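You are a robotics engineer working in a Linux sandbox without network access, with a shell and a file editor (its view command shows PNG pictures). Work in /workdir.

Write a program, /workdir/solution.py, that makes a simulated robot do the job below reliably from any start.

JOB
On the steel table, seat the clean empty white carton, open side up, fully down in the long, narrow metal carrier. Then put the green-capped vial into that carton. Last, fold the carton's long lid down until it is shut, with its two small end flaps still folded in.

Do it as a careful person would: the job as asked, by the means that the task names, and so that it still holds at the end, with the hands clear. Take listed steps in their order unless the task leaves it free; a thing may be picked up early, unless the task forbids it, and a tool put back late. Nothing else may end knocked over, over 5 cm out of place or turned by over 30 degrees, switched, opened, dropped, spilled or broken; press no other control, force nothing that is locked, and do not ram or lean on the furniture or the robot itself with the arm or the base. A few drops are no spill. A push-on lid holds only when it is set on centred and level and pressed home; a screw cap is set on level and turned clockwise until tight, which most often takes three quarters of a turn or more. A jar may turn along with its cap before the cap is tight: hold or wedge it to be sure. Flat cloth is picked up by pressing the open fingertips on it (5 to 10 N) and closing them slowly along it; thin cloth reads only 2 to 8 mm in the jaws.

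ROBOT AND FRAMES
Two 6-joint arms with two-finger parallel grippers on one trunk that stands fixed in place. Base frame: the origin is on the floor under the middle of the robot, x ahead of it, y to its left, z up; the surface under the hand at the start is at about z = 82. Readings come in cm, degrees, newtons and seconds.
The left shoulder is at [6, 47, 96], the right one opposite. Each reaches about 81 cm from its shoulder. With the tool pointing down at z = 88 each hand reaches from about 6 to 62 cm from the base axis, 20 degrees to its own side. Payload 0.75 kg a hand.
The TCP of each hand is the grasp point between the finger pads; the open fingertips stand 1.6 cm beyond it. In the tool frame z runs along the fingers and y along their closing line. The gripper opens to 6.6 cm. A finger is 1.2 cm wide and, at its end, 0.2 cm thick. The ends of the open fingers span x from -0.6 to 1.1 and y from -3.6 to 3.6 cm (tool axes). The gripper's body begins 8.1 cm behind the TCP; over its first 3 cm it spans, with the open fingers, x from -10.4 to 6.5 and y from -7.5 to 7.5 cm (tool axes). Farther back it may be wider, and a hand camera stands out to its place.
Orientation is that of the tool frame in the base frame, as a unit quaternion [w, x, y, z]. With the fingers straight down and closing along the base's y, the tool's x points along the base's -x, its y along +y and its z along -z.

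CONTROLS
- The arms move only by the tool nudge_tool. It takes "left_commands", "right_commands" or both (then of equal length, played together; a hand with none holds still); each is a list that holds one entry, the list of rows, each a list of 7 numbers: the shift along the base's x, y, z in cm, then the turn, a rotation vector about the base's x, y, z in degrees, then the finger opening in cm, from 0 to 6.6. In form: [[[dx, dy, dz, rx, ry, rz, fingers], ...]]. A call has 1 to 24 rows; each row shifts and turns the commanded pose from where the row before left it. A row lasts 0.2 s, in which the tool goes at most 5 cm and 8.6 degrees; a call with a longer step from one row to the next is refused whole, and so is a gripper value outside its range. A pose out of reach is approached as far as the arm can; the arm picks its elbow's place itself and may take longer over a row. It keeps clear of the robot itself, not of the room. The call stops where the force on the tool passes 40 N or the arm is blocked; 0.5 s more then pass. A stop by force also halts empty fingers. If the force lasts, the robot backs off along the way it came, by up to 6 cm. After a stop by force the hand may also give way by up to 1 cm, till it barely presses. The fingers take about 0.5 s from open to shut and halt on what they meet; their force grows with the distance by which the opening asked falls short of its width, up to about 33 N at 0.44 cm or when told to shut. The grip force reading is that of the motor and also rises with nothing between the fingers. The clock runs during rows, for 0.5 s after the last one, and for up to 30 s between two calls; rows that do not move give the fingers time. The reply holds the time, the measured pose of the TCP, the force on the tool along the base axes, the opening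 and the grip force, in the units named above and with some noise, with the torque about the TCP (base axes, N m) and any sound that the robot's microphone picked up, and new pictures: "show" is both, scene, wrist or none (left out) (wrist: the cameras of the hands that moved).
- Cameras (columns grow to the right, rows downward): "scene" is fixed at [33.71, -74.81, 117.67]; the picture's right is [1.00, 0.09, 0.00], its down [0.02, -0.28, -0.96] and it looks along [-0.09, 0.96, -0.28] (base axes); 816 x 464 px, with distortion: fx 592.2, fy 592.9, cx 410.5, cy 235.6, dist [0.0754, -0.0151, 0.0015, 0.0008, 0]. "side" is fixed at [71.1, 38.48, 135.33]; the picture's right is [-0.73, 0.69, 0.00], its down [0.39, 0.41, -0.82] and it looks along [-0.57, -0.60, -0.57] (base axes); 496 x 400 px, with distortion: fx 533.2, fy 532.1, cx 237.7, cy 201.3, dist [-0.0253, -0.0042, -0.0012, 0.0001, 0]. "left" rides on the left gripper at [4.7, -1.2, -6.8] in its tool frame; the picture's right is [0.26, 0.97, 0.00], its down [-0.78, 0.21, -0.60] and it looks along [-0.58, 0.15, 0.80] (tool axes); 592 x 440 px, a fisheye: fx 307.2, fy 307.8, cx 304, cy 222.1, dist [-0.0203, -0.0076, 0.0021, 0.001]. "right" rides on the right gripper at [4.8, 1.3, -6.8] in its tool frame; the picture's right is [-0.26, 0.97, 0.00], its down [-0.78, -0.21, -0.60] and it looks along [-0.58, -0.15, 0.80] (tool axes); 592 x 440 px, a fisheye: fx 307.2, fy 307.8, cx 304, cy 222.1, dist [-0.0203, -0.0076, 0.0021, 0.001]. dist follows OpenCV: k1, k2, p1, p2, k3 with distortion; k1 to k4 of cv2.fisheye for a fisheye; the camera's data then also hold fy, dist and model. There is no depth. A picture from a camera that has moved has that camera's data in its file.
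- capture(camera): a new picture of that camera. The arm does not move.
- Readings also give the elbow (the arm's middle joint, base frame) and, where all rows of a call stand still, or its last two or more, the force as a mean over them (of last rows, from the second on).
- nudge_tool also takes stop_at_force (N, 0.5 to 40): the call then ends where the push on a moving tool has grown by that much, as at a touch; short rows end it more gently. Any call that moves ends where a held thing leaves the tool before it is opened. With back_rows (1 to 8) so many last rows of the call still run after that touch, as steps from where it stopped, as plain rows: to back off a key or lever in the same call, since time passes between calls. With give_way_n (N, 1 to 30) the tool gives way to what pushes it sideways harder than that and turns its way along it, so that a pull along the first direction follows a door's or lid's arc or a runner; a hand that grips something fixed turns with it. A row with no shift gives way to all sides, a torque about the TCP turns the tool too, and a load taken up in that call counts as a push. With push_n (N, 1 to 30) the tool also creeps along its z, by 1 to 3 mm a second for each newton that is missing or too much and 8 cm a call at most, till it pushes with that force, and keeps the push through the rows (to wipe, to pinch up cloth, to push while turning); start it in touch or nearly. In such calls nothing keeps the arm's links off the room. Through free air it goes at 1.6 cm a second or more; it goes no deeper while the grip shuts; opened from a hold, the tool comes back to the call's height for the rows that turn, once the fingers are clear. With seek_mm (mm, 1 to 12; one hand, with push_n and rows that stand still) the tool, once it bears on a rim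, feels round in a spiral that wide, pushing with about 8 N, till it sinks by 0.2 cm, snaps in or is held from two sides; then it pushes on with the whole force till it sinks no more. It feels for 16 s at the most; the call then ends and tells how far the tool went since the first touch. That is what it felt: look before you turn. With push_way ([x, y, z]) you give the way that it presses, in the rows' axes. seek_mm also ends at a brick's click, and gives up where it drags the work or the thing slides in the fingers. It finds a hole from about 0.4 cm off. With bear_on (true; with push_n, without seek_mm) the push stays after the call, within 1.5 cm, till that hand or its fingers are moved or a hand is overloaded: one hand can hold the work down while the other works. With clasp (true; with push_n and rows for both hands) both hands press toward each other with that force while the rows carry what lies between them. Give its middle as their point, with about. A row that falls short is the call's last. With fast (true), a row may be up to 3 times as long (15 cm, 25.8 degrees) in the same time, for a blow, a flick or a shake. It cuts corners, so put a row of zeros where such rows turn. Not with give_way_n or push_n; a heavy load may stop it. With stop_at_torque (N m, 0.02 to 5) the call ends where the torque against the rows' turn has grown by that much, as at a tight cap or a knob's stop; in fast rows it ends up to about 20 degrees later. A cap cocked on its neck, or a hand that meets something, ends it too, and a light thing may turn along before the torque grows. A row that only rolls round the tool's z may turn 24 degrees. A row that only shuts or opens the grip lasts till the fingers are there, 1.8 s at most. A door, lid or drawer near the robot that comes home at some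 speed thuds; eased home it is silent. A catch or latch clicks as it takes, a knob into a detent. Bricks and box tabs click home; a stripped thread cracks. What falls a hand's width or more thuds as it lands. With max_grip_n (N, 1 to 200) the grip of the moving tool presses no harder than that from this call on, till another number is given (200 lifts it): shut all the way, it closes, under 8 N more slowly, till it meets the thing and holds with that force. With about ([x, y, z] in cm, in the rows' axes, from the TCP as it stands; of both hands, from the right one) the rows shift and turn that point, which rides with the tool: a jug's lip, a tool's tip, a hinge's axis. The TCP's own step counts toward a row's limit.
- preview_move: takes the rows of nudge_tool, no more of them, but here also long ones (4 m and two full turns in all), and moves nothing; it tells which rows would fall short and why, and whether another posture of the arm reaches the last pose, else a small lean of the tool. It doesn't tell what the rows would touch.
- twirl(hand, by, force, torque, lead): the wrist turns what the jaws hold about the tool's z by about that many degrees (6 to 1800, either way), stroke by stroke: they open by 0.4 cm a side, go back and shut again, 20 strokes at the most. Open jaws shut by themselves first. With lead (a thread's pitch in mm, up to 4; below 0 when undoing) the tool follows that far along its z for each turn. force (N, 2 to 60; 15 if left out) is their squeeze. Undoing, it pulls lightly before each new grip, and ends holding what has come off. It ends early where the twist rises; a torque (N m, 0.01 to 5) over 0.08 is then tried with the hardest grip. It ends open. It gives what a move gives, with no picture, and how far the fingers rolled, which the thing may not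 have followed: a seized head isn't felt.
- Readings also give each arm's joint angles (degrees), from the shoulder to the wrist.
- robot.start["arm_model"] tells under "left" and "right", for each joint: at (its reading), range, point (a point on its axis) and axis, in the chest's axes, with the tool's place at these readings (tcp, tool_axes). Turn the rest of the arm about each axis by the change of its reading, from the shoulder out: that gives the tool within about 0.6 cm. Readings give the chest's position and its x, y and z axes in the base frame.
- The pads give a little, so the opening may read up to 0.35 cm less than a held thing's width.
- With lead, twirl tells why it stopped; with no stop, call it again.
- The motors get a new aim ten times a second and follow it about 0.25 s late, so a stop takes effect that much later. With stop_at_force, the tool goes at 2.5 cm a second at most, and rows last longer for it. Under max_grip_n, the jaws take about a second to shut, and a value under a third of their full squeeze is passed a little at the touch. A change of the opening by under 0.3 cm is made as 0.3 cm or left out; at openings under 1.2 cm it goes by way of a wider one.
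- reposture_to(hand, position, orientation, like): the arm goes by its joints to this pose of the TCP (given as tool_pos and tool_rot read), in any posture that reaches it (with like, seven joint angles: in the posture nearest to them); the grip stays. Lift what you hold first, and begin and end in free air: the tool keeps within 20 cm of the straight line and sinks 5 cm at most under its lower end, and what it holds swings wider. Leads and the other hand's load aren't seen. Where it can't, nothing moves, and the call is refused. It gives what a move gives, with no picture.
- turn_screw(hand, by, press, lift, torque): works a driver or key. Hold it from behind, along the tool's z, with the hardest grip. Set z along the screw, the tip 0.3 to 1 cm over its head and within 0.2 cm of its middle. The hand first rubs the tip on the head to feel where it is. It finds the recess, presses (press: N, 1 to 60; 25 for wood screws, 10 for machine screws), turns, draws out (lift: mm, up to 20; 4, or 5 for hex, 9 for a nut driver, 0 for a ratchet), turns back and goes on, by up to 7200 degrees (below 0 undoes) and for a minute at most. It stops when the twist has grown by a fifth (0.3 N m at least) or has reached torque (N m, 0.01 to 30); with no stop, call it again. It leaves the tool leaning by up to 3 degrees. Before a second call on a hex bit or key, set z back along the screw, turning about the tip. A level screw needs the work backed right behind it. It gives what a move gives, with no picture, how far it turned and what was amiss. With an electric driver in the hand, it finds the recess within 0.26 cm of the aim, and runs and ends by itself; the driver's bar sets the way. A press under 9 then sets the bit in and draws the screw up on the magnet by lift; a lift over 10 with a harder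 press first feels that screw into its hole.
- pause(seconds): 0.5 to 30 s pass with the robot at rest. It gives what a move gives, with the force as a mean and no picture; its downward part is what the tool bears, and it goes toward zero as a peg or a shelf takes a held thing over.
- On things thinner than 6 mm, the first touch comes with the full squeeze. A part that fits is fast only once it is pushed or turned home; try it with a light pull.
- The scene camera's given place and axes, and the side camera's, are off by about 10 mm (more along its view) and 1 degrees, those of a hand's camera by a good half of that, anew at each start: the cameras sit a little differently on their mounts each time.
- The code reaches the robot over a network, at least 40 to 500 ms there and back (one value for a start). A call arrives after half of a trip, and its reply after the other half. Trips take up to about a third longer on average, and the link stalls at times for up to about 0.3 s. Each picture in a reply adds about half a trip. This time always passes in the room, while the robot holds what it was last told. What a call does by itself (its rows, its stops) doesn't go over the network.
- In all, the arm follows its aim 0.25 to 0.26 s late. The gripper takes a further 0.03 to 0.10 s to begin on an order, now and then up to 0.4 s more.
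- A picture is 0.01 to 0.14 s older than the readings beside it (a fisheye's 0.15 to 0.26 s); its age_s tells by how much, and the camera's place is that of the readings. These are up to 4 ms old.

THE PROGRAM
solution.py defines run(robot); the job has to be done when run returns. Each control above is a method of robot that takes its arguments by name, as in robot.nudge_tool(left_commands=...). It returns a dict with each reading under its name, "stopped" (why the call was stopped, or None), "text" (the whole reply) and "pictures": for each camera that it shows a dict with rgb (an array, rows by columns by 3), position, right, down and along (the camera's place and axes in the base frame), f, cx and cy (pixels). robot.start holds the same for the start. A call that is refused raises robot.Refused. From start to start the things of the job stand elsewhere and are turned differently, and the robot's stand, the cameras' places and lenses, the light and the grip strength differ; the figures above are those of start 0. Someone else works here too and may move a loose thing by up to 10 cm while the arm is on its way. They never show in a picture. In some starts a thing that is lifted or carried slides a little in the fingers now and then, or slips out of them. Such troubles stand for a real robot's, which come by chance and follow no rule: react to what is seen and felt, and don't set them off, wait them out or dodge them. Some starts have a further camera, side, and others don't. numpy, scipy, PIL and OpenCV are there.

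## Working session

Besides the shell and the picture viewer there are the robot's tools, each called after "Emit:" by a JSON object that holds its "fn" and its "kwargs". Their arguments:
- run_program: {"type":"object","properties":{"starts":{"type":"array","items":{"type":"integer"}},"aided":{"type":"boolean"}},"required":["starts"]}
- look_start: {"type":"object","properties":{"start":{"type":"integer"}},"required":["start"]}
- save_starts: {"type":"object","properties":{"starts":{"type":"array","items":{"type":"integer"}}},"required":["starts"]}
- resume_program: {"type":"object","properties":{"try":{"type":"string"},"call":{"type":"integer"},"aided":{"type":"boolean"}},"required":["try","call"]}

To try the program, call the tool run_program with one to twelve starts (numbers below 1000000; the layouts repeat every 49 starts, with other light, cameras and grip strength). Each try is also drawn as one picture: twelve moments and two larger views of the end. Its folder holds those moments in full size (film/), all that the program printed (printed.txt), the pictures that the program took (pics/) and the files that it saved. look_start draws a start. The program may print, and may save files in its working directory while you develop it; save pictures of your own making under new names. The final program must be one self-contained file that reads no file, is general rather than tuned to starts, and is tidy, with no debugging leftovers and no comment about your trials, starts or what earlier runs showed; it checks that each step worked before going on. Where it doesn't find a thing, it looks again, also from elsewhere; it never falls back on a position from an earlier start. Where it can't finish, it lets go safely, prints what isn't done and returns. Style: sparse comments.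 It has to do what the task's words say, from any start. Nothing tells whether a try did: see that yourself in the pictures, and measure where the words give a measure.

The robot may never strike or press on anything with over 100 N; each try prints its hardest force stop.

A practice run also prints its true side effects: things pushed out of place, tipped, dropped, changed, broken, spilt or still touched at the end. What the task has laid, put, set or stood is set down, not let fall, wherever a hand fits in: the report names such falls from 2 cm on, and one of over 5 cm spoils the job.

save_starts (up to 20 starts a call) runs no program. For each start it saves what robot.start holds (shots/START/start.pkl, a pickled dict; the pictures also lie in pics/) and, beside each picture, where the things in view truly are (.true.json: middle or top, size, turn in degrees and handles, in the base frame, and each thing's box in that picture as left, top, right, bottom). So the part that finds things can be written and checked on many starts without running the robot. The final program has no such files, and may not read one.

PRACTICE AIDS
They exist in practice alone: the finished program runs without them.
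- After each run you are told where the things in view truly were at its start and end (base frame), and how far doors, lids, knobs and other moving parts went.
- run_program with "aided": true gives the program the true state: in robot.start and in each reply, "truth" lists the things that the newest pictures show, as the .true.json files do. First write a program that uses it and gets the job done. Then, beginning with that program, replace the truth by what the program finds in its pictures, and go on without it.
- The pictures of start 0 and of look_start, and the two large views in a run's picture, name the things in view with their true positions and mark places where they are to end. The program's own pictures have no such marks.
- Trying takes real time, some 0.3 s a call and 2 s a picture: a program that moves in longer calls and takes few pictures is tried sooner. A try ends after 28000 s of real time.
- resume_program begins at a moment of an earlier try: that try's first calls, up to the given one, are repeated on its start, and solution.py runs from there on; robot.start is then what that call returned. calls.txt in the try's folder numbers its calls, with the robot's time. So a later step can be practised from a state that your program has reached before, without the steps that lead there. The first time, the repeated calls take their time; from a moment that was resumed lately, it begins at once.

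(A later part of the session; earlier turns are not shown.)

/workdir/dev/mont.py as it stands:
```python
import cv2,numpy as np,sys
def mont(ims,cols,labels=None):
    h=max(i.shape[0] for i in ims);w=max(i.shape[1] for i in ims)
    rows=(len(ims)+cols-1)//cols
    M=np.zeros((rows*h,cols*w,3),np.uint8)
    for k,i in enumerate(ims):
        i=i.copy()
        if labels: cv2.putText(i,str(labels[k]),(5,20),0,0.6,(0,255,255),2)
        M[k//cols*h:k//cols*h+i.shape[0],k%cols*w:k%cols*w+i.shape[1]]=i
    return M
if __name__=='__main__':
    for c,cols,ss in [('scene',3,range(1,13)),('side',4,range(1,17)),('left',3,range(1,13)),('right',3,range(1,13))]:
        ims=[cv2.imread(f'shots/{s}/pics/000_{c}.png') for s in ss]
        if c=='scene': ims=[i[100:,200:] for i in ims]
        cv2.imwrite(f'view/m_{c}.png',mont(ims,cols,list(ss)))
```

```bash
cd /workdir; cat > dev/kin0.py <<'E'
import pickle,numpy as np
from scipy.spatial.transform import Rotation as Rot
np.set_printoptions(precision=2,suppress=True,linewidth=200)
st=pickle.load(open('shots/0/start.pkl','rb'))
L=pickle.load(open('runs/004_start0/log.pkl','rb'))
def quat(q): return Rot.from_quat([q[1],q[2],q[3],q[0]]).as_matrix()
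def fk(m,q):
    R=np.eye(3);t=np.zeros(3)
    for a,p,d in zip(np.array(m['axis']),np.array(m['point']),np.array(q)-m['at']):
        if not a.any(): continue
        r=Rot.from_rotvec(a/np.linalg.norm(a)*d,degrees=True).as_matrix()
        t=t+R@(p-r@p);R=R@r
    return R@np.array(m['tcp'])+t+st['chest position'],R@np.array(m['tool_axes']).T
for o in L[::4]+L[-4:]:
    for s in ('left','right'):
        p,R=fk(st['arm_model'][s],o[s+'_joint angles'])
        print(s,np.array(o[s+'_joint angles']),p-o[s+'_tool_pos'],Rot.from_matrix(R@quat(o[s+'_tool_rot']).T).as_rotvec(degrees=True),end='   ')
    print()
print(L[-1].keys()); print([t['name'] for t in L[10]['truth']] if 'truth' in L[10] else None)
print(L[5]['truth'][:2])
for s in range(0,49,6):
    st=pickle.load(open(f'shots/{s}/start.pkl','rb'))
    for side in('left','right'):
        m=st['arm_model'][side];P=np.array(m['point']+[m['tcp']]);c=st['pictures'][side]
        R=quat(st[side+'_tool_rot'])
        print(s,side,P[1],np.linalg.norm(np.diff(P,axis=0),axis=1),'cam',R.T@(c['position']-st[side+'_tool_pos']),R.T@c['along'],R.T@c['right'],c['f'],c['cx'],c['cy'],c['rgb'].shape,st[side+'_opening'])
E
python3 dev/kin0.py; python3 - <<'E'
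import sys; sys.path.insert(0,'/workdir/dev')
from mont import *
import glob
fs=[f for f in sorted(glob.glob('/workdir/runs/004_start0/pics/*.png')) if '000_' not in f and 'scene' not in f]
cv2.imwrite('/workdir/view/a.png',mont([cv2.imread(f) for f in fs],3,[f[-13:] for f in fs]))
E
```

```text
left [59.9 12.4  0.  69.2  0.  99.2 59.8] [-0.04  0.01  0.  ] [ 0.    0.01 -0.06]   right [ 26.4 -16.2   0.  103.    0.3  93.4  26.5] [-0.01  0.    0.01] [-0.05  0.03 -0.01]   
left [ 54.7  45.6   0.   13.3   0.1 120.3  54.8] [-0.02 -0.02  0.  ] [-0.02 -0.1  -0.02]   right [ 26.3 -16.4   0.  103.3   0.3  93.4  26.5] [ 0.02 -0.02  0.  ] [-0.09 -0.11  0.01]   
left [ 50.4  41.8   0.   48.7  -0.9  89.8 124. ] [ 0.02  0.02 -0.01] [0.02 0.01 0.06]   right [ 26.3 -16.6   0.  103.4   0.4  93.5  26.5] [-0.01 -0.01  0.02] [-0.   -0.06  0.01]   
left [ 50.3  42.    0.   48.6  -0.9  89.8 124. ] [-0.01 -0.02  0.02] [-0.06  0.1  -0.  ]   right [ 26.3 -16.6   0.  103.4   0.4  93.5  26.5] [0.02 0.01 0.  ] [-0.   -0.06  0.01]   
left [ 50.3  41.9   0.   49.3  -1.   89.5 124.2] [0.04 0.01 0.07] [-0.13 -0.07  0.19]   right [ 26.3 -16.7   0.  103.4   0.4  93.5  26.4] [ 0.    0.02 -0.01] [-0.07 -0.04  0.11]   
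left [ 50.6  41.8   0.   50.6  -1.   89.  124.4] [-0.01 -0.02  0.02] [-0.05  0.03  0.01]   right [ 26.3 -16.8   0.  103.4   0.4  93.5  26.4] [-0.01  0.01 -0.  ] [-0.03 -0.13  0.11]   
left [ 50.6  41.5   0.   52.8  -1.   88.  124.4] [-0.03 -0.01  0.08] [-0.02 -0.04 -0.11]   right [ 26.3 -16.8   0.  103.4   0.4  93.5  26.4] [ 0.01  0.02 -0.02] [-0.03 -0.01  0.11]   
left [ 50.6  41.5   0.   51.9  -1.   88.4 124.4] [-0.01 -0.02  0.04] [-0.04 -0.08 -0.01]   right [ 26.3 -16.9   0.  103.4   0.4  93.5  26.4] [0.   0.01 0.  ] [ 0.01 -0.1   0.11]   
left [ 50.8  41.6   0.   50.6  -1.   89.  124.6] [-0.03 -0.03 -0.03] [ 0.04 -0.06  0.07]   right [ 26.3 -16.9   0.  103.4   0.4  93.5  26.4] [-0.01  0.01 -0.01] [-0.1   0.01  0.12]   
left [ 50.9  41.7   0.   48.3  -1.   90.8 124.7] [-0.01 -0.04  0.09] [-0.15 -0.08 -0.05]   right [ 26.3 -16.9   0.  103.4   0.4  93.6  26.4] [-0.03 -0.   -0.02] [-0.14  0.1   0.12]   
left [ 50.9  41.9   0.   47.   -1.   92.  124.7] [-0.02 -0.03 -0.04] [ 0.11  0.12 -0.03]   right [ 26.3 -17.    0.  103.3   0.4  93.6  26.4] [-0.01 -0.    0.06] [-0.06 -0.08  0.12]   
left [ 50.9  41.8   0.   47.9  -1.   91.1 124.7] [-0.01 -0.01  0.01] [ 0.01 -0.11  0.11]   right [ 26.3 -17.    0.  103.3   0.4  93.6  26.4] [-0.01  0.01  0.05] [-0.06 -0.08  0.12]   
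left [ 50.9  41.7   0.   49.4  -1.   89.5 124.7] [-0.   -0.01  0.02] [-0.03 -0.    0.09]   right [ 26.3 -17.    0.  103.3   0.4  93.6  26.4] [-0.    0.01  0.04] [0.06 0.04 0.12]   
left [ 35.1 -11.4   0.   98.5   0.7  93.4  34.7] [-0.01  0.01 -0.02] [0.06 0.07 0.06]   right [ 44.7  23.    0.   69.3   1.2  89.  -47.9] [-0.01  0.01  0.01] [ 0.03 -0.02  0.1 ]   
left [ 35.1 -11.4   0.   98.5   0.7  93.4  34.7] [-0.01  0.01 -0.02] [0.06 0.07 0.06]   right [ 44.7  23.    0.   69.3   1.2  89.  -47.9] [-0.01  0.01  0.01] [ 0.03 -0.02  0.1 ]   
left [ 35.1 -11.5   0.   98.5   0.7  93.4  34.7] [ 0.   -0.01  0.03] [-0.   -0.01  0.06]   right [ 44.7  24.6   0.   79.1   1.2  76.9 -48.3] [ 0.01 -0.06 -0.04] [-0.08  0.02 -0.07]   
left [ 35.1 -11.5   0.   98.6   0.7  93.5  34.7] [-0.02 -0.   -0.03] [ 0.11  0.15 -0.05]   right [45.  24.7  0.  77.7  0.3 79.4 41.7] [0.01 0.04 0.02] [ 0.01 -0.03 -0.01]   
left [ 35.1 -11.6   0.   98.6   0.6  93.5  34.7] [-0.    0.02  0.02] [ 0.02  0.01 -0.05]   right [ 44.4   4.2   0.  117.7   0.3  58.9  41.1] [-0.01  0.03  0.01] [0.11 0.03 0.01]   
dict_keys(['stopped', 'text', 't', 'left_tool_pos', 'left_tool_rot', 'left_ft_force', 'left_torque', 'left_opening', 'left_grip_force', 'left_joint angles', 'left_elbow', 'right_tool_pos', 'right_tool_rot', 'right_ft_force', 'right_torque', 'right_opening', 'right_grip_force', 'right_joint angles', 'right_elbow', "right joints allow a turn about the tool's z of", 'chest position', 'chest axes', 'truth', 'pictures'])
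['empty carton', 'carton carrier', 'green-capped vial', 'empty carton', 'carton lid', 'front dust flap', 'rear dust flap', 'front dust flap', 'packed vial', 'carton lid', 'packed vial', 'packed vial', 'packed vial', 'packed vial', 'packed vial', 'filled carton']
[{'name': 'empty carton', 'centre': [40.8, 5.3, 84.1], 'size': [3.8, 11.8, 4.1], 'yaw': -16.0, 'tilt': 0, 'foot_top_z': [82.0, 86.1]}, {'name': 'carton carrier', 'top': [39.0, -13.7, 82.4], 'size': [4.6, 12.2], 'yaw': 3.0}]
0 left [ 6. 47.  0.] [ 4.81  0.   30.58 20.   10.   10.47  9.5 ] cam [ 4.81 -1.2  -6.79] [-0.58  0.15  0.8 ] [0.26 0.97 0.  ] 307.2 304.0 222.1 (440, 592, 3) 6.61
0 right [  6. -47.   0.] [ 4.8   0.   30.59 20.   10.   10.47  9.5 ] cam [ 4.75  1.15 -6.8 ] [-0.58 -0.15  0.8 ] [-0.25  0.97 -0.  ] 307.2 304.0 222.1 (440, 592, 3) 6.61
6 left [ 6. 47.  0.] [ 4.8   0.   30.59 20.01  9.99 10.47  9.5 ] cam [ 4.85 -1.26 -6.81] [-0.58  0.15  0.8 ] [0.26 0.97 0.  ] 307.2 304.0 222.1 (440, 592, 3) 6.61
6 right [  6. -47.   0.] [ 4.81  0.   30.59 20.   10.   10.47  9.5 ] cam [ 4.67  1.2  -6.79] [-0.58 -0.15  0.8 ] [-0.26  0.97  0.  ] 307.2 304.0 222.1 (440, 592, 3) 6.61
12 left [ 6. 47.  0.] [ 4.8   0.   30.58 20.   10.   10.48  9.49] cam [ 4.7  -1.38 -6.81] [-0.58  0.15  0.8 ] [0.26 0.97 0.  ] 307.2 304.0 222.1 (440, 592, 3) 6.6
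12 right [  6. -47.   0.] [ 4.81  0.   30.58 20.   10.   10.48  9.5 ] cam [ 4.73  1.38 -6.83] [-0.58 -0.15  0.8 ] [-0.25  0.97  0.  ] 307.2 304.0 222.1 (440, 592, 3) 6.6
18 left [ 6. 47.  0.] [ 4.8   0.   30.59 20.   10.   10.47  9.5 ] cam [ 4.68 -1.32 -6.81] [-0.58  0.15  0.8 ] [0.25 0.97 0.  ] 307.2 304.0 222.1 (440, 592, 3) 6.59
18 right [  6. -47.   0.] [ 4.81  0.   30.59 20.   10.   10.48  9.5 ] cam [ 4.76  1.39 -6.81] [-0.58 -0.15  0.8 ] [-0.26  0.97 -0.  ] 307.2 304.0 222.1 (440, 592, 3) 6.59
24 left [ 6. 47.  0.] [ 4.81  0.   30.59 20.01 10.   10.47  9.5 ] cam [ 4.68 -1.17 -6.81] [-0.58  0.15  0.8 ] [0.26 0.97 0.  ] 307.2 304.0 222.1 (440, 592, 3) 6.6
24 right [  6. -47.   0.] [ 4.8   0.   30.58 20.   10.   10.47  9.5 ] cam [ 4.87  1.26 -6.81] [-0.58 -0.15  0.8 ] [-0.26  0.97  0.  ] 307.2 304.0 222.1 (440, 592, 3) 6.6
30 left [ 6. 47.  0.] [ 4.8   0.   30.59 20.   10.   10.47  9.5 ] cam [ 4.64 -1.24 -6.79] [-0.58  0.15  0.8 ] [0.25 0.97 0.  ] 307.2 304.0 222.1 (440, 592, 3) 6.6
30 right [  6. -47.   0.] [ 4.81  0.   30.59 20.   10.   10.47  9.5 ] cam [ 4.88  1.31 -6.83] [-0.58 -0.16  0.8 ] [-0.26  0.97  0.  ] 307.2 304.0 222.1 (440, 592, 3) 6.6
36 left [ 6. 47.  0.] [ 4.8   0.   30.59 20.   10.   10.47  9.5 ] cam [ 4.65 -1.26 -6.78] [-0.58  0.15  0.8 ] [0.26 0.97 0.  ] 307.2 304.0 222.1 (440, 592, 3) 6.6
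36 right [  6. -47.   0.] [ 4.81  0.   30.59 20.   10.   10.48  9.49] cam [ 4.84  1.32 -6.8 ] [-0.58 -0.15  0.8 ] [-0.26  0.97  0.  ] 307.2 304.0 222.1 (440, 592, 3) 6.6
42 left [ 6. 47.  0.] [ 4.8   0.   30.59 20.   10.   10.47  9.5 ] cam [ 4.67 -1.2  -6.79] [-0.57  0.15  0.8 ] [ 0.26  0.97 -0.  ] 307.2 304.0 222.1 (440, 592, 3) 6.59
42 right [  6. -47.   0.] [ 4.81  0.   30.59 20.    9.99 10.48  9.5 ] cam [ 4.83  1.21 -6.82] [-0.58 -0.15  0.8 ] [-0.26  0.97 -0.  ] 307.2 304.0 222.1 (440, 592, 3) 6.59
48 left [ 6. 47.  0.] [ 4.81  0.   30.58 20.   10.   10.48  9.5 ] cam [ 4.8  -1.36 -6.82] [-0.58  0.15  0.8 ] [ 0.26  0.97 -0.  ] 307.2 304.0 222.1 (440, 592, 3) 6.6
48 right [  6. -47.   0.] [ 4.8   0.   30.58 20.    9.99 10.47  9.5 ] cam [ 4.63  1.29 -6.84] [-0.58 -0.15  0.8 ] [-0.26  0.97 -0.  ] 307.2 304.0 222.1 (440, 592, 3) 6.6
```

View /workdir/view/a.png

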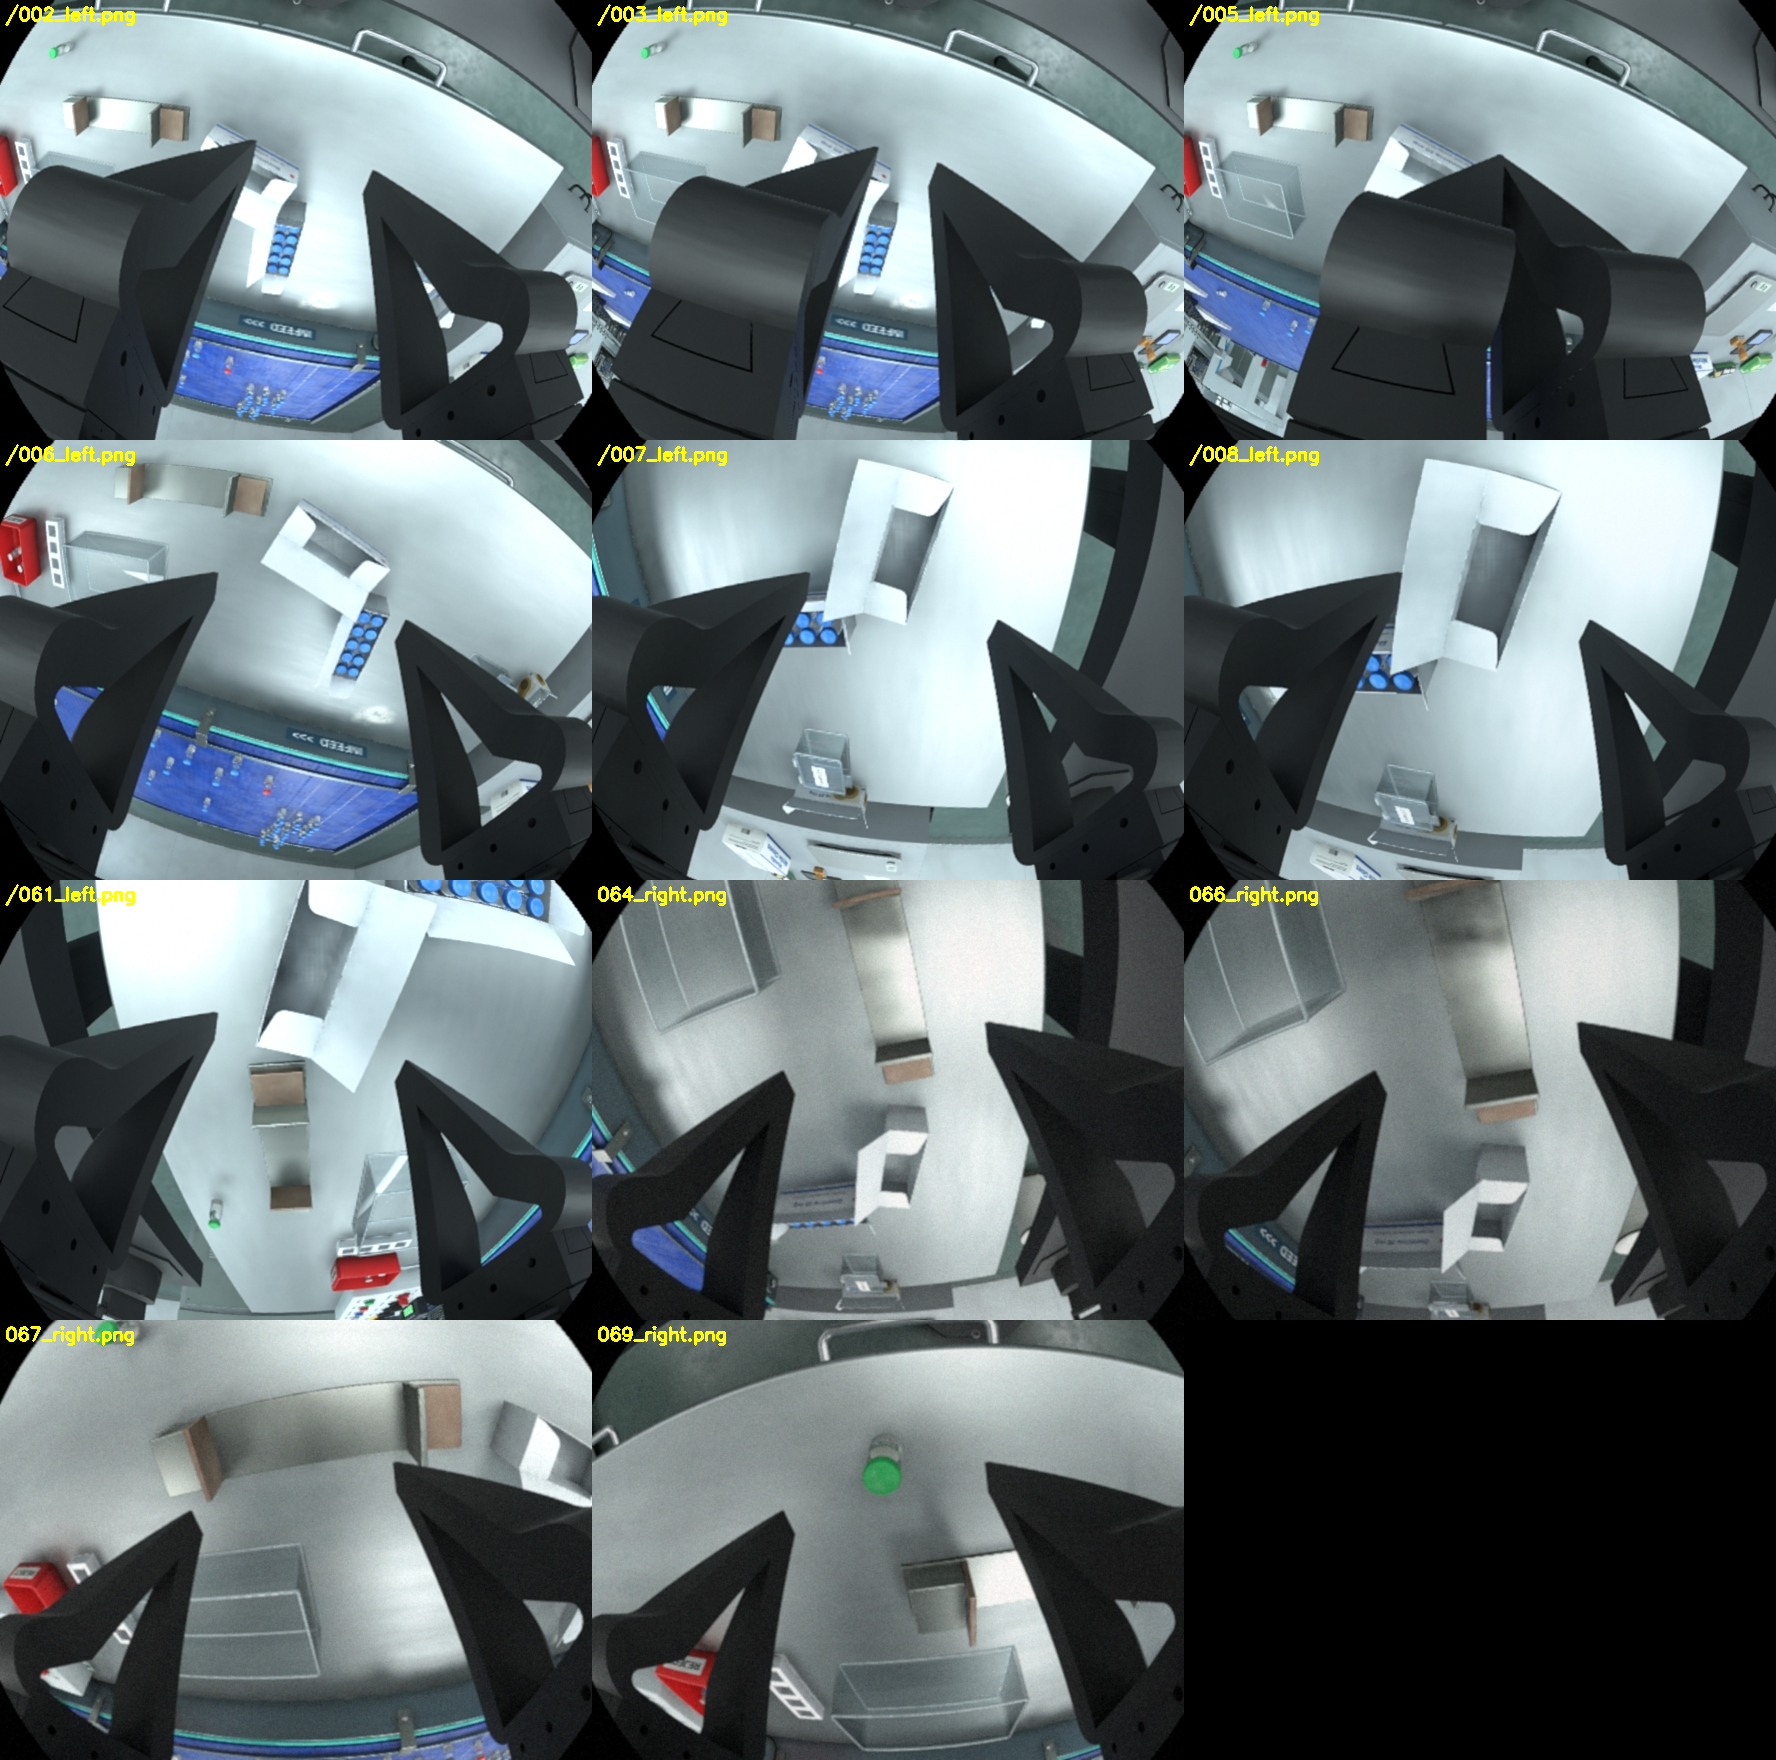

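```bash
cd /workdir; cat > dev/base.py <<'E'
import numpy as np, pickle, cv2
from scipy.spatial.transform import Rotation as Rot
np.set_printoptions(precision=2,suppress=True,linewidth=200)
def quat(q): return Rot.from_quat([q[1],q[2],q[3],q[0]]).as_matrix()
DOWN=np.diag([-1.,1,-1])
def rot(v): return Rot.from_rotvec(v,degrees=True).as_matrix()
def rv(R): return Rot.from_matrix(R).as_rotvec(degrees=True)
def rz(a): return rot([0,0,a])
def ry(a): return rot([0,a,0])
def rx(a): return rot([a,0,0])
def pose(R=np.eye(3),p=(0,0,0)):
    T=np.eye(4);T[:3,:3]=R;T[:3,3]=p;return T
inv=np.linalg.inv
J=[0,1,3,4,5,6]
class Kin:
    def __init__(s,start,side):
        m=start['arm_model'][side]
        s.at=np.array(m['at'])[J];s.ax=np.array(m['axis'])[J];s.ax/=np.linalg.norm(s.ax,axis=1)[:,None]
        s.pt=np.array(m['point'])[J]+start['chest position'];s.lim=np.array(m['range'])[J]
        s.T0=pose(Rot.from_matrix(np.array(m['tool_axes']).T).as_matrix(),np.array(m['tcp'])+start['chest position'])
    def fk(s,q,jac=False):
        T=np.eye(4);A=[];P=[]
        for a,p,d in zip(s.ax,s.pt,q-s.at):
            A.append(T[:3,:3]@a);P.append(T[:3,:3]@p+T[:3,3])
            r=rot(a*d);T=T@pose(r,p-r@p)
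        T=T@s.T0
        if not jac: return T
        A=np.array(A);return T,np.vstack([np.radians(np.cross(A,T[:3,3]-np.array(P))).T,A.T])
    def ik(s,G,q):
        q=np.array(q,float)
        for _ in range(60):
            T,Jm=s.fk(q,True);e=np.r_[G[:3,3]-T[:3,3],rv(G[:3,:3]@T[:3,:3].T)]
            if np.abs(e).max()<1e-3: break
            d=np.linalg.solve(Jm.T@Jm+1e-5*np.eye(6),Jm.T@e);q+=d*min(1,15/np.abs(d).max())
        return q
LOG=[]
class Arm:
    def __init__(s,robot,side):
        s.r=robot;s.side=side;s.k=Kin(robot.start,side);s.read(robot.start);s.C=s.T.copy();s.op=6.6;s.qc=s.q.copy()
    def read(s,o):
        s.o=o;s.T=pose(quat(o[s.side+'_tool_rot']),o[s.side+'_tool_pos']);s.q=np.array(o[s.side+'_joint angles'])[J]
    def play(s,poses,op=None,show='none',hold=0,**k):
        if op is not None:s.op=op
        rows=[]
        for T in poses:
            rows.append([*map(float,T[:3,3]-s.C[:3,3]),*map(float,rv(T[:3,:3]@s.C[:3,:3].T)),s.op]);s.C=T;s.qc=s.k.ik(T,s.qc)
        rows+=[[0,0,0,0,0,0,s.op]]*hold
        while rows:
            o=s.r.nudge_tool(**{s.side+'_commands':[rows[:24]]},show=show if len(rows)<=24 else 'none',**k);rows=rows[24:]
        s.read(o);o['qc']=s.qc.copy();o['side']=s.side;LOG.append(o)
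        return o
    def go(s,p=None,R=None,step=2.5,turn=8,**k):
        p=s.C[:3,3] if p is None else np.array(p,float);R=s.C[:3,:3] if R is None else R
        d=p-s.C[:3,3];w=rv(R@s.C[:3,:3].T)
        n=max(1,int(np.ceil(max(np.linalg.norm(d)/step,np.linalg.norm(w)/turn))))
        return s.play([pose(rot(w*i/n)@s.C[:3,:3],s.C[:3,3]+d*i/n) for i in range(1,n+1)],**k)
    def goq(s,q,n=1,**k):
        return s.play([s.k.fk(s.qc+(q-s.qc)*i/n) for i in range(1,n+1)],**k)
    def say(s,tag=''):
        o=s.o;print(tag,s.side,o['t'],'q',s.q,'qc-q',s.qc-s.q,'err',s.T[:3,3]-s.C[:3,3],'F',o[s.side+'_ft_force'],'op',o[s.side+'_opening'],o['stopped'] or '')
E
cat > solution.py <<'E'
import sys; sys.path.insert(0,'/workdir/dev')
from base import *
def run(robot):
    L=Arm(robot,'left');R=Arm(robot,'right')
    L.go([30,35,108],DOWN)
    for P in ([39,-10,94],[30,-22,92]):
        R.go(P,DOWN,hold=2);R.say('at')
        for j in range(6):
            q0=R.qc.copy()
            for d in (0.5,1,1.5,2,2.5,3,2.5,2,1.5,1,0.5,0,-0.5,-1,-2,-3,0):
                q=q0.copy();q[j]+=d
                R.goq(q);R.say(f'j{j} {d}')
    for i in range(4):
        robot.pause(seconds=2);R.read(robot.pause(seconds=0.5));R.say('pause')
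    pickle.dump(LOG,open('log.pkl','wb'))
E
```

```text
(no output)
```

Emit:
{"fn": "run_program", "kwargs": {"starts": [0], "aided": true}}

```text
start 0: the program ran to its end; ended at 234 s after 215 calls; force stops 0; side effects: none; picture: runs/005_start0/film.png
truly, at the start (base frame, cm): empty carton middle [40.8, 5.3, 84.1], turned -16.0 degrees; carton carrier top [39.0, -13.7, 82.4], turned 3.0 degrees; green-capped vial middle [29.8, -23.8, 83.7], turned -90.0 degrees; empty carton top [40.8, 5.3, 82.2], turned -16.0 degrees; carton lid middle [43.8, 4.4, 87.6], turned to 130.2 degrees (shut 0.0, open 165.0); flip-off cap middle [29.8, -23.8, 85.6], turned -90.0 degrees; carton carrier middle [39.0, -13.7, 83.8], turned 3.0 degrees; front dust flap middle [39.6, 1.0, 86.1], turned to -0.0 degrees (shut 0.0, open 150.0); rear dust flap middle [42.1, 9.6, 86.1], turned to -0.0 degrees (shut 0.0, open 150.0); front dust flap middle [45.4, 12.0, 87.3], turned to 112.0 degrees (shut 0.0, open 150.0); transparent box middle [53.3, -23.0, 84.7], turned -88.0 degrees; packed vial middle [47.6, 11.3, 84.1], turned -75.0 degrees; packed vial middle [47.4, 13.0, 84.1], turned 153.0 degrees; carton lid middle [52.0, 9.5, 87.7], turned to 125.0 degrees (shut 0.0, open 165.0); packed vial middle [49.5, 13.2, 84.1], turned 81.0 degrees; packed vial middle [49.7, 11.5, 84.1], turned -37.0 degrees
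truly, at the end (base frame, cm): empty carton middle [40.8, 5.3, 84.1], turned -16.0 degrees; carton carrier top [39.0, -13.7, 82.4], turned 3.0 degrees; green-capped vial middle [29.8, -23.8, 83.7], turned -90.0 degrees; empty carton top [40.8, 5.3, 82.2], turned -16.0 degrees; carton lid middle [43.8, 4.4, 87.6], turned to 130.2 degrees (shut 0.0, open 165.0); flip-off cap middle [29.8, -23.8, 85.6], turned -90.0 degrees; carton carrier middle [39.0, -13.7, 83.8], turned 3.0 degrees; tool drawer middle [38.7, -21.8, 70.0], slid to 0.0 (shut 0.0, open 30.0); transparent box middle [53.3, -23.0, 84.7], turned -88.0 degrees; front dust flap middle [39.6, 1.0, 86.1], turned to -0.0 degrees (shut 0.0, open 150.0); vial rack middle [52.8, -37.5, 82.9], turned -90.0 degrees; sample box lid middle [51.6, 35.0, 86.8], turned to -0.0 degrees (shut 0.0, open 115.0); carton lid middle [52.8, 43.2, 87.7], turned to 125.0 degrees (shut 0.0, open 165.0); lidded sample box middle [51.8, 35.0, 84.3], turned -94.0 degrees; rear dust flap middle [42.1, 9.6, 86.1], turned to -0.0 degrees (shut 0.0, open 150.0); front dust flap middle [45.4, 12.0, 87.3], turned to 112.0 degrees (shut 0.0, open 150.0)
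truly, parts that move: carton lid turns from 0 (shut) to 165 (open) degrees: 130.2 at the start, 130.2 to 130.2 on the way, 130.2 at the end; front dust flap turns from 0 (shut) to 150 (open) degrees: -0 at the start, -0 to -0 on the way, -0 at the end; rear dust flap turns from 0 (shut) to 150 (open) degrees: -0 at the start, -0 to -0 on the way, -0 at the end; front dust flap turns from 0 (shut) to 150 (open) degrees: 112 at the start, 112 to 112 on the way, 112 at the end; carton lid turns from 0 (shut) to 165 (open) degrees: 125 at the start, 125 to 125 on the way, 125 at the end; sample box lid turns from 0 (shut) to 115 (open) degrees: -0 at the start, -0 to -0 on the way, -0 at the end; carton lid turns from 0 (shut) to 165 (open) degrees: 125 at the start, 125 to 125 on the way, 125 at the end; tool drawer slides from 0 (shut) to 300 (open) mm: 0 at the start, 0 to 0 on the way, 0 at the end
7 -0.08  0.3 ] F [3.7, 2.4, 2.9] op 6.61 
j5 3 right 206.6 q [ 46.2   2.8 113.7   0.   62.7  48.6] qc-q [-0.04  0.97 -0.55  0.04  0.41  0.51] err [-0.08 -0.08  0.29] F [-0.2, 0.4, 1.8] op 6.61 
j5 2.5 right 207.6 q [ 46.2   2.8 113.7   0.   62.7  48.6] qc-q [-0.04  0.97 -0.55  0.04  0.41  0.01] err [-0.08 -0.09  0.28] F [0.7, 1.9, 1.9] op 6.61 
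j5 2 right 208.6 q [ 46.2   2.8 113.7   0.   62.7  48.3] qc-q [-0.04  0.97 -0.55  0.04  0.41 -0.19] err [-0.09 -0.09  0.25] F [-0.1, 1.2, 0.9] op 6.61 
j5 1.5 right 209.7 q [ 46.2   2.8 113.7   0.   62.7  48. ] qc-q [-0.04  0.97 -0.55  0.04  0.41 -0.39] err [-0.09 -0.1   0.24] F [-0.2, 0.2, 1.9] op 6.61 
j5 1 right 210.7 q [ 46.2   2.9 113.8   0.   62.7  47.5] qc-q [-0.04  0.87 -0.65  0.04  0.41 -0.39] err [-0.1  -0.1   0.23] F [0.3, 1.0, 1.7] op 6.61 
j5 0.5 right 211.7 q [ 46.2   2.9 113.8   0.   62.7  46.9] qc-q [-0.04  0.87 -0.65  0.04  0.41 -0.29] err [-0.11 -0.11  0.23] F [1.0, 0.4, 1.6] op 6.61 
j5 0 right 212.7 q [ 46.2   2.9 113.8   0.   62.7  46.2] qc-q [-0.04  0.87 -0.65  0.04  0.41 -0.09] err [-0.11 -0.11  0.22] F [-3.6, -2.0, -1.7] op 6.61 
j5 -0.5 right 213.7 q [ 46.2   2.9 113.8   0.   62.7  45.8] qc-q [-0.04  0.87 -0.65  0.04  0.41 -0.19] err [-0.1  -0.11  0.22] F [0.1, 0.3, -0.4] op 6.61 
j5 -1 right 214.8 q [ 46.2   2.9 113.8   0.   62.7  45.4] qc-q [-0.04  0.87 -0.65  0.04  0.41 -0.29] err [-0.11 -0.11  0.22] F [-0.3, -0.6, -0.1] op 6.61 
j5 -2 right 215.7 q [ 46.2   2.9 113.8   0.1  62.7  44.2] qc-q [-0.04  0.87 -0.65 -0.06  0.41 -0.09] err [-0.11 -0.12  0.22] F [-0.1, 0.3, -0.7] op 6.61 
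j5 -3 right 216.8 q [ 46.2   2.9 113.8   0.1  62.7  43.3] qc-q [-0.04  0.87 -0.65 -0.06  0.41 -0.19] err [-0.11 -0.12  0.22] F [-0.7, -0.6, -1.3] op 6.61 
j5 0 right 217.8 q [ 46.2   2.9 113.8   0.1  62.8  45.9] qc-q [-0.04  0.87 -0.65 -0.06  0.31  0.21] err [-0.12 -0.12  0.22] F [-0.3, -0.2, -0.7] op 6.61 
pause right 222.0 q [ 46.2   2.9 113.8   0.1  62.8  46. ] qc-q [-0.04  0.87 -0.65 -0.06  0.31  0.11] err [-0.13 -0.13  0.21] F [0.3, -0.2, -0.4] op 6.61 
pause right 226.1 q [ 46.2   2.9 113.8   0.1  62.8  46. ] qc-q [-0.04  0.87 -0.65 -0.06  0.31  0.11] err [-0.14 -0.14  0.21] F [-0.3, -0.8, -0.5] op 6.61 
pause right 230.2 q [ 46.2   2.9 113.8   0.1  62.8  46. ] qc-q [-0.04  0.87 -0.65 -0.06  0.31  0.11] err [-0.15 -0.15  0.22] F [0.5, -1.0, 0.0] op 6.61 
pause right 234.3 q [ 46.2   2.9 113.8   0.1  62.9  46. ] qc-q [-0.04  0.87 -0.65 -0.06  0.21  0.11] err [-0.15 -0.16  0.21] F [-0.6, 0.2, -0.5] op 6.61
```

```bash
cd /workdir; cat > dev/a1.py <<'E'
import sys; sys.path.insert(0,'dev')
from base import *
L=pickle.load(open('runs/005_start0/log.pkl','rb'))
L=[o for o in L if o['side']=='right']
i=0
np.set_printoptions(precision=1)
for P in range(2):
    print('at',np.array(L[i]['right_joint angles'])[J],L[i]['qc']-np.array(L[i]['right_joint angles'])[J]);i+=1
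    for j in range(6):
        q=np.array([np.array(o['right_joint angles'])[J] for o in L[i:i+17]]);qc=np.array([o['qc'] for o in L[i:i+17]]);i+=17
        print(j,(qc-q)[:,j])
E
python3 dev/a1.py
```

```text
at [48.4 28.9 71.5  0.1 79.9 48.2] [-0.1  0.8 -1.3 -0.1  0.2  0. ]
0 [ 0.3  0.3  0.3  0.2  0.4  0.4 -0.  -0.1 -0.1 -0.1 -0.1 -0.1 -0.2 -0.1 -0.  -0.2  0.3]
1 [ 1.1  1.3  1.4  1.4  1.3  1.4  0.9  0.4 -0.1 -0.6 -1.1 -1.3 -1.4 -1.5 -1.3 -1.4  1.3]
2 [-0.7 -1.  -0.8 -1.  -0.9 -0.8 -1.2 -1.4 -1.5 -1.  -1.1 -1.5 -1.7 -1.6 -1.5 -1.6 -0.7]
3 [ 0.1  0.   0.3  0.2  0.2  0.3 -0.1 -0.4 -0.6  0.  -0.3 -0.5 -0.3 -0.3 -0.4 -0.5  0.3]
4 [0.9 0.7 0.6 0.6 0.8 1.  0.6 0.5 0.8 0.3 0.5 0.1 0.3 0.5 0.2 0.5 1.1]
5 [ 0.3  0.4  0.2  0.3  0.4  0.5 -0.2 -0.3 -0.3 -0.3 -0.3 -0.2 -0.3 -0.2 -0.3 -0.1  0.5]
at [ 46.3   4.  113.5   0.1  63.1  46.2] [-0.1 -0.2 -0.3 -0.1  0.  -0.1]
0 [-0.   0.1  0.2  0.3  0.3  0.2 -0.3 -0.1 -0.1 -0.1 -0.1 -0.  -0.1 -0.1 -0.2 -0.1  0.4]
1 [ 0.6  1.1  1.5  1.5  1.6  1.4  0.9  0.4 -0.1 -0.5 -0.4 -0.6 -0.5 -0.8 -0.3 -0.4  1.6]
2 [-0.2 -0.1 -0.1 -0.  -0.1 -0.  -0.5 -0.9 -1.2 -1.  -1.  -1.1 -1.  -1.1 -1.1 -1.1 -0. ]
3 [ 0.   0.3  0.2  0.1  0.2  0.3 -0.1 -0.3 -0.5 -0.3 -0.5 -0.4 -0.5 -0.7 -0.5 -0.5  0.3]
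4 [ 0.5  0.5  0.6  0.6  0.7  0.5 -0.2 -0.4 -0.6 -0.6 -0.3 -0.2 -0.2 -0.3 -0.4 -0.1  0.5]
5 [ 0.   0.2  0.4  0.1  0.2  0.5  0.  -0.2 -0.4 -0.4 -0.3 -0.1 -0.2 -0.3 -0.1 -0.2  0.2]
```

```bash
cd /workdir; python3 - <<'E'
import cv2,numpy as np
a=cv2.imread('runs/004_start0/pics/007_left.png')
b=cv2.imread('shots/2/pics/000_left.png')
def z(i): return cv2.resize((255*(i[100:400,100:500]/255.)**0.55).astype(np.uint8),None,fx=2.3,fy=2.3,interpolation=cv2.INTER_CUBIC)
cv2.imwrite('view/a.png',np.hstack([z(a),z(b)]))
E
```

```text
(no output)
```

View /workdir/view/a.png

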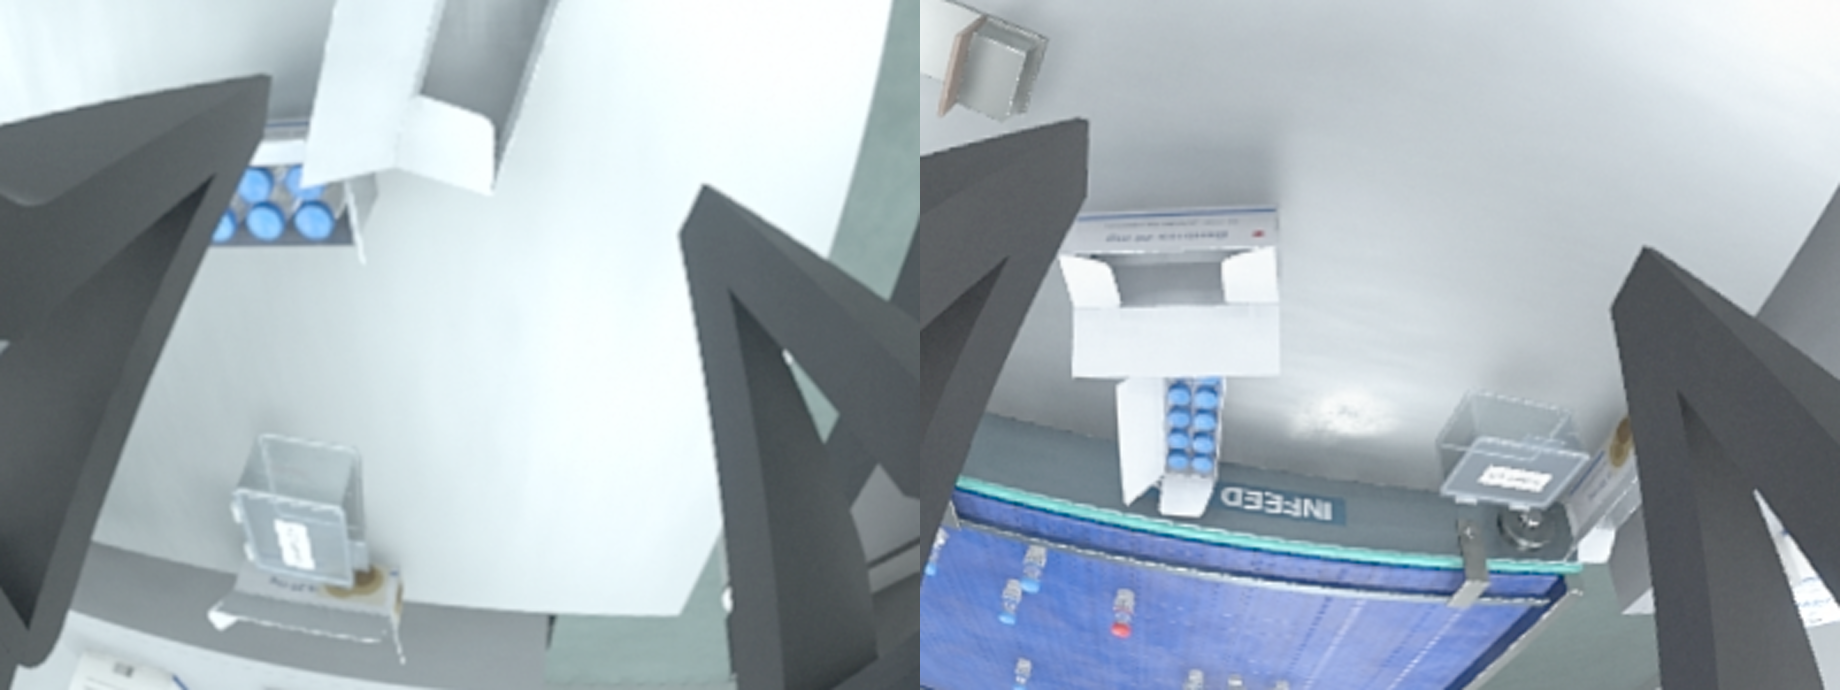

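```bash
cd /workdir; cat >> dev/base.py <<'E'

class Cam:
    def __init__(s,pic):
        s.pic=pic;s.rgb=pic['rgb'];s.h,s.w=s.rgb.shape[:2]
        s.T=pose(Rot.from_matrix(np.array([pic['right'],pic['down'],pic['along']]).T).as_matrix(),pic['position'])
        s.f=np.array([pic['f'],pic.get('fy',pic['f'])]);s.c=np.array([pic['cx'],pic['cy']]);s.k=np.array(pic['dist']);s.fish=pic['model']=='fisheye'
    def px(s,P):
        x,y,z=P[...,0],P[...,1],P[...,2];k=s.k
        if s.fish:
            r=np.hypot(x,y)+1e-9;t=np.arctan2(r,z);u=t*t
            g=t*(1+u*(k[0]+u*(k[1]+u*(k[2]+u*k[3]))))/r
            return np.stack([x*g,y*g],-1)*s.f+s.c
        z=np.maximum(z,1e-3);x=np.clip(x/z,-1.5,1.5);y=np.clip(y/z,-1.5,1.5);u=x*x+y*y;g=1+u*(k[0]+u*(k[1]+u*k[4]))
        return np.stack([x*g+2*k[2]*x*y+k[3]*(u+2*x*x),y*g+k[2]*(u+2*y*y)+2*k[3]*x*y],-1)*s.f+s.c
    def ray(s,uv):
        d=(np.asarray(uv,float)-s.c)/s.f;r=np.linalg.norm(d,axis=-1)+1e-9;t=r.copy();k=s.k
        for _ in range(8):
            u=t*t;t=r/(1+u*(k[0]+u*(k[1]+u*(k[2]+u*k[3]))))
        return np.concatenate([d*(np.sin(t)/r)[...,None],np.cos(t)[...,None]],-1)
def tf(T,P): return np.asarray(P)@T[:3,:3].T+T[:3,3]
E
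cat > dev/fing.py <<'E'
import sys; sys.path.insert(0,'dev')
from base import *
from scipy.ndimage import map_coordinates
def extract(cam):
    g=cv2.cvtColor(cam.rgb,cv2.COLOR_RGB2GRAY).astype(np.float32);gb=cv2.GaussianBlur(g,(0,0),1)
    out={}
    m=(gb<75).astype(np.uint8);m=cv2.morphologyEx(m,cv2.MORPH_OPEN,np.ones((3,3)))
    m[:90]=0;m[300:]=0;m[:,:90]=0;m[:,500:]=0
    n,lab,st,_=cv2.connectedComponentsWithStats(m)
    for sg in(-1,1):
        c=[i for i in range(1,n) if st[i,4]>3000 and (st[i,0]<=90 if sg<0 else st[i,0]+st[i,2]>=500) and st[i,2]<220]
        if len(c)!=1: return None
        ys,xs=np.nonzero(lab==c[0]);k=np.argmin(ys+0.45*sg*xs);p1=np.array([xs[k],ys[k]],float)
        C=max(cv2.findContours((lab==c[0]).astype(np.uint8),0,1)[0],key=len)[:,0].astype(float)
        k=np.argmin(np.linalg.norm(C-p1,axis=1));C=np.roll(C,-k,0)
        if sg<0: C=np.roll(C[::-1],1,0)
        # C now runs tip edge then inner edge; backwards is the outer edge
        seg=C[:90];d=seg[-1]-seg[0];k2=np.argmax(np.abs((seg-seg[0])@[d[1],-d[0]]))
        if not 12<k2<50: return None
        for name,pts in(('A',C[-70:-6]),('B',C[5:k2-4]),('C',C[k2+5:k2+80])):
            t=pts[-1]-pts[0];t/=np.linalg.norm(t);nn=np.array([t[1],-t[0]]);o=np.arange(-5,5.01,.25)
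            P=pts[:,None]+o[:,None]*nn;pr=map_coordinates(gb,[P[...,1],P[...,0]],order=3);gr=np.abs(np.gradient(pr,axis=1))
            w=np.maximum(gr-0.5*gr.max(1,keepdims=True),0);e=pts+((w*o).sum(1)/w.sum(1))[:,None]*nn
            out[sg,name]=cam.ray(e[gr.max(1)>3][::2])
    return out
D=[]
for s in range(49):
    st=pickle.load(open(f'shots/{s}/start.pkl','rb'))
    for side in('left','right'):
        cam=Cam(st['pictures'][side]);e=extract(cam)
        if e: D.append((s,side,inv(pose(quat(st[side+'_tool_rot']),st[side+'_tool_pos']))@cam.T,st[side+'_opening'],e))
print(len(D))
from scipy.optimize import least_squares
def lines(g,sg,op):
    y=op/2
    P1=np.array([g[0],sg*(y+g[1]),1.6]);P1b=np.array([g[7],sg*y,1.6]);P2=np.array([g[2],sg*y,1.6])
    return {'A':(P1,np.array([g[3],sg*(y+g[4]),-1.4])),'B':(P1b,P2),'C':(np.array([g[6],sg*y,1.6]),np.array([g[5],sg*y,-2.4]))}
def res1(g,x,d):
    T=d[2]@pose(rot(x[:3]),x[3:]);Ti=inv(T);r=[]
    for (sg,nm),R in d[4].items():
        a,b=tf(Ti,np.array(lines(g,sg,d[3])[nm]));n=np.cross(a,b);n/=np.linalg.norm(n);r.append(R@n*307/np.sqrt(max(len(R),1)/3)/0.3)
    return np.r_[np.concatenate(r),x[:3]/0.6,x[3:]/[.5,.5,.9]]
g=np.array([.6,.2,-.6,1.2,1.2,-1.5,-.6,.6]);X=np.zeros((len(D),6))
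for it in range(3):
    for i,d in enumerate(D): X[i]=least_squares(lambda x:res1(g,x,d),X[i],loss='soft_l1').x
    from scipy.sparse import lil_matrix
    n=[len(res1(g,X[i],d)) for i,d in enumerate(D)];S=lil_matrix((sum(n)+2,8+6*len(D)));S[:,:8]=1;k=0
    for i,m in enumerate(n): S[k:k+m,8+6*i:14+6*i]=1;k+=m
    r=least_squares(lambda v:np.r_[np.concatenate([res1(v[:8],v[8+6*i:14+6*i],d) for i,d in enumerate(D)]),(v[7]-.6)/.1,(v[1]-.2)/.05],np.r_[g,X.ravel()],jac_sparsity=S,loss='soft_l1',max_nfev=15)
    g=r.x[:8];X=r.x[8:].reshape(-1,6);print(g,r.cost,X.mean(0),X.std(0))
e=np.array([np.sqrt(np.mean(res1(g,X[i],d)[:-6]**2)) for i,d in enumerate(D)]);print(np.sort(e)[::8])
for sd in('left','right'): print(sd,X[[d[1]==sd for d in D]].mean(0),np.abs(X[[d[1]==sd for d in D]]).max(0))
print([(d[0],d[1],X[i]) for i,d in enumerate(D[:4])])
pickle.dump((g,X,D),open('dev/fing.pkl','wb'))
E
time python3 dev/fing.py
```

```text
75
[ 0.75  0.3  -0.6   1.68  0.59 -0.88 -0.19  0.6 ] 2989.8033233220967 [ 0.49  0.3   0.22  0.05  0.12 -0.17] [0.99 1.68 1.39 0.54 0.4  1.44]
[ 0.75  0.32 -0.6   1.67  0.6  -0.88 -0.2   0.6 ] 2906.9891185324263 [ 0.53  0.28  0.28  0.06  0.15 -0.18] [1.01 1.73 1.93 0.58 0.6  1.47]
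[ 0.74  0.33 -0.6   1.67  0.61 -0.88 -0.2   0.6 ] 2905.501500251155 [ 0.53  0.29  0.28  0.06  0.15 -0.18] [1.02 1.76 1.93 0.58 0.6  1.47]
[0.15 0.2  0.24 0.27 0.3  0.32 0.35 0.4  1.71 5.78]
left [ 0.41 -1.44 -0.47  0.39  0.17 -0.19] [2.36 3.23 1.74 1.24 1.32 3.34]
right [ 0.63  1.65  0.87 -0.2   0.14 -0.16] [ 2.88  3.21 15.94  3.54  4.67 10.74]
[(0, 'left', array([-0.59, -1.86, -0.79,  0.13,  0.49, -0.7 ])), (0, 'right', array([-0.38,  1.53,  0.52,  0.17,  0.01, -0.04])), (1, 'left', array([ 2.31, -0.92,  0.15,  0.4 ,  0.12, -2.26])), (1, 'right', array([-0.63,  1.53,  0.97, -0.35, -0.06,  1.02]))]
real	0m22.388s
user	0m24.338s
sys	0m0.368s
```

Emit:
{"fn": "save_starts", "kwargs": {"starts": [49,50,57,80,99]}}

```text
shots/49: start.pkl, pics/000_scene.true.json, pics/000_right.true.json, pics/000_left.true.json, pics/000_side.true.json
shots/50: start.pkl, pics/000_scene.true.json, pics/000_right.true.json, pics/000_left.true.json, pics/000_side.true.json
shots/57: start.pkl, pics/000_scene.true.json, pics/000_right.true.json, pics/000_left.true.json, pics/000_side.true.json
shots/80: start.pkl, pics/000_scene.true.json, pics/000_right.true.json, pics/000_left.true.json, pics/000_side.true.json
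shots/99: start.pkl, pics/000_scene.true.json, pics/000_right.true.json, pics/000_left.true.json, pics/000_side.true.json
```

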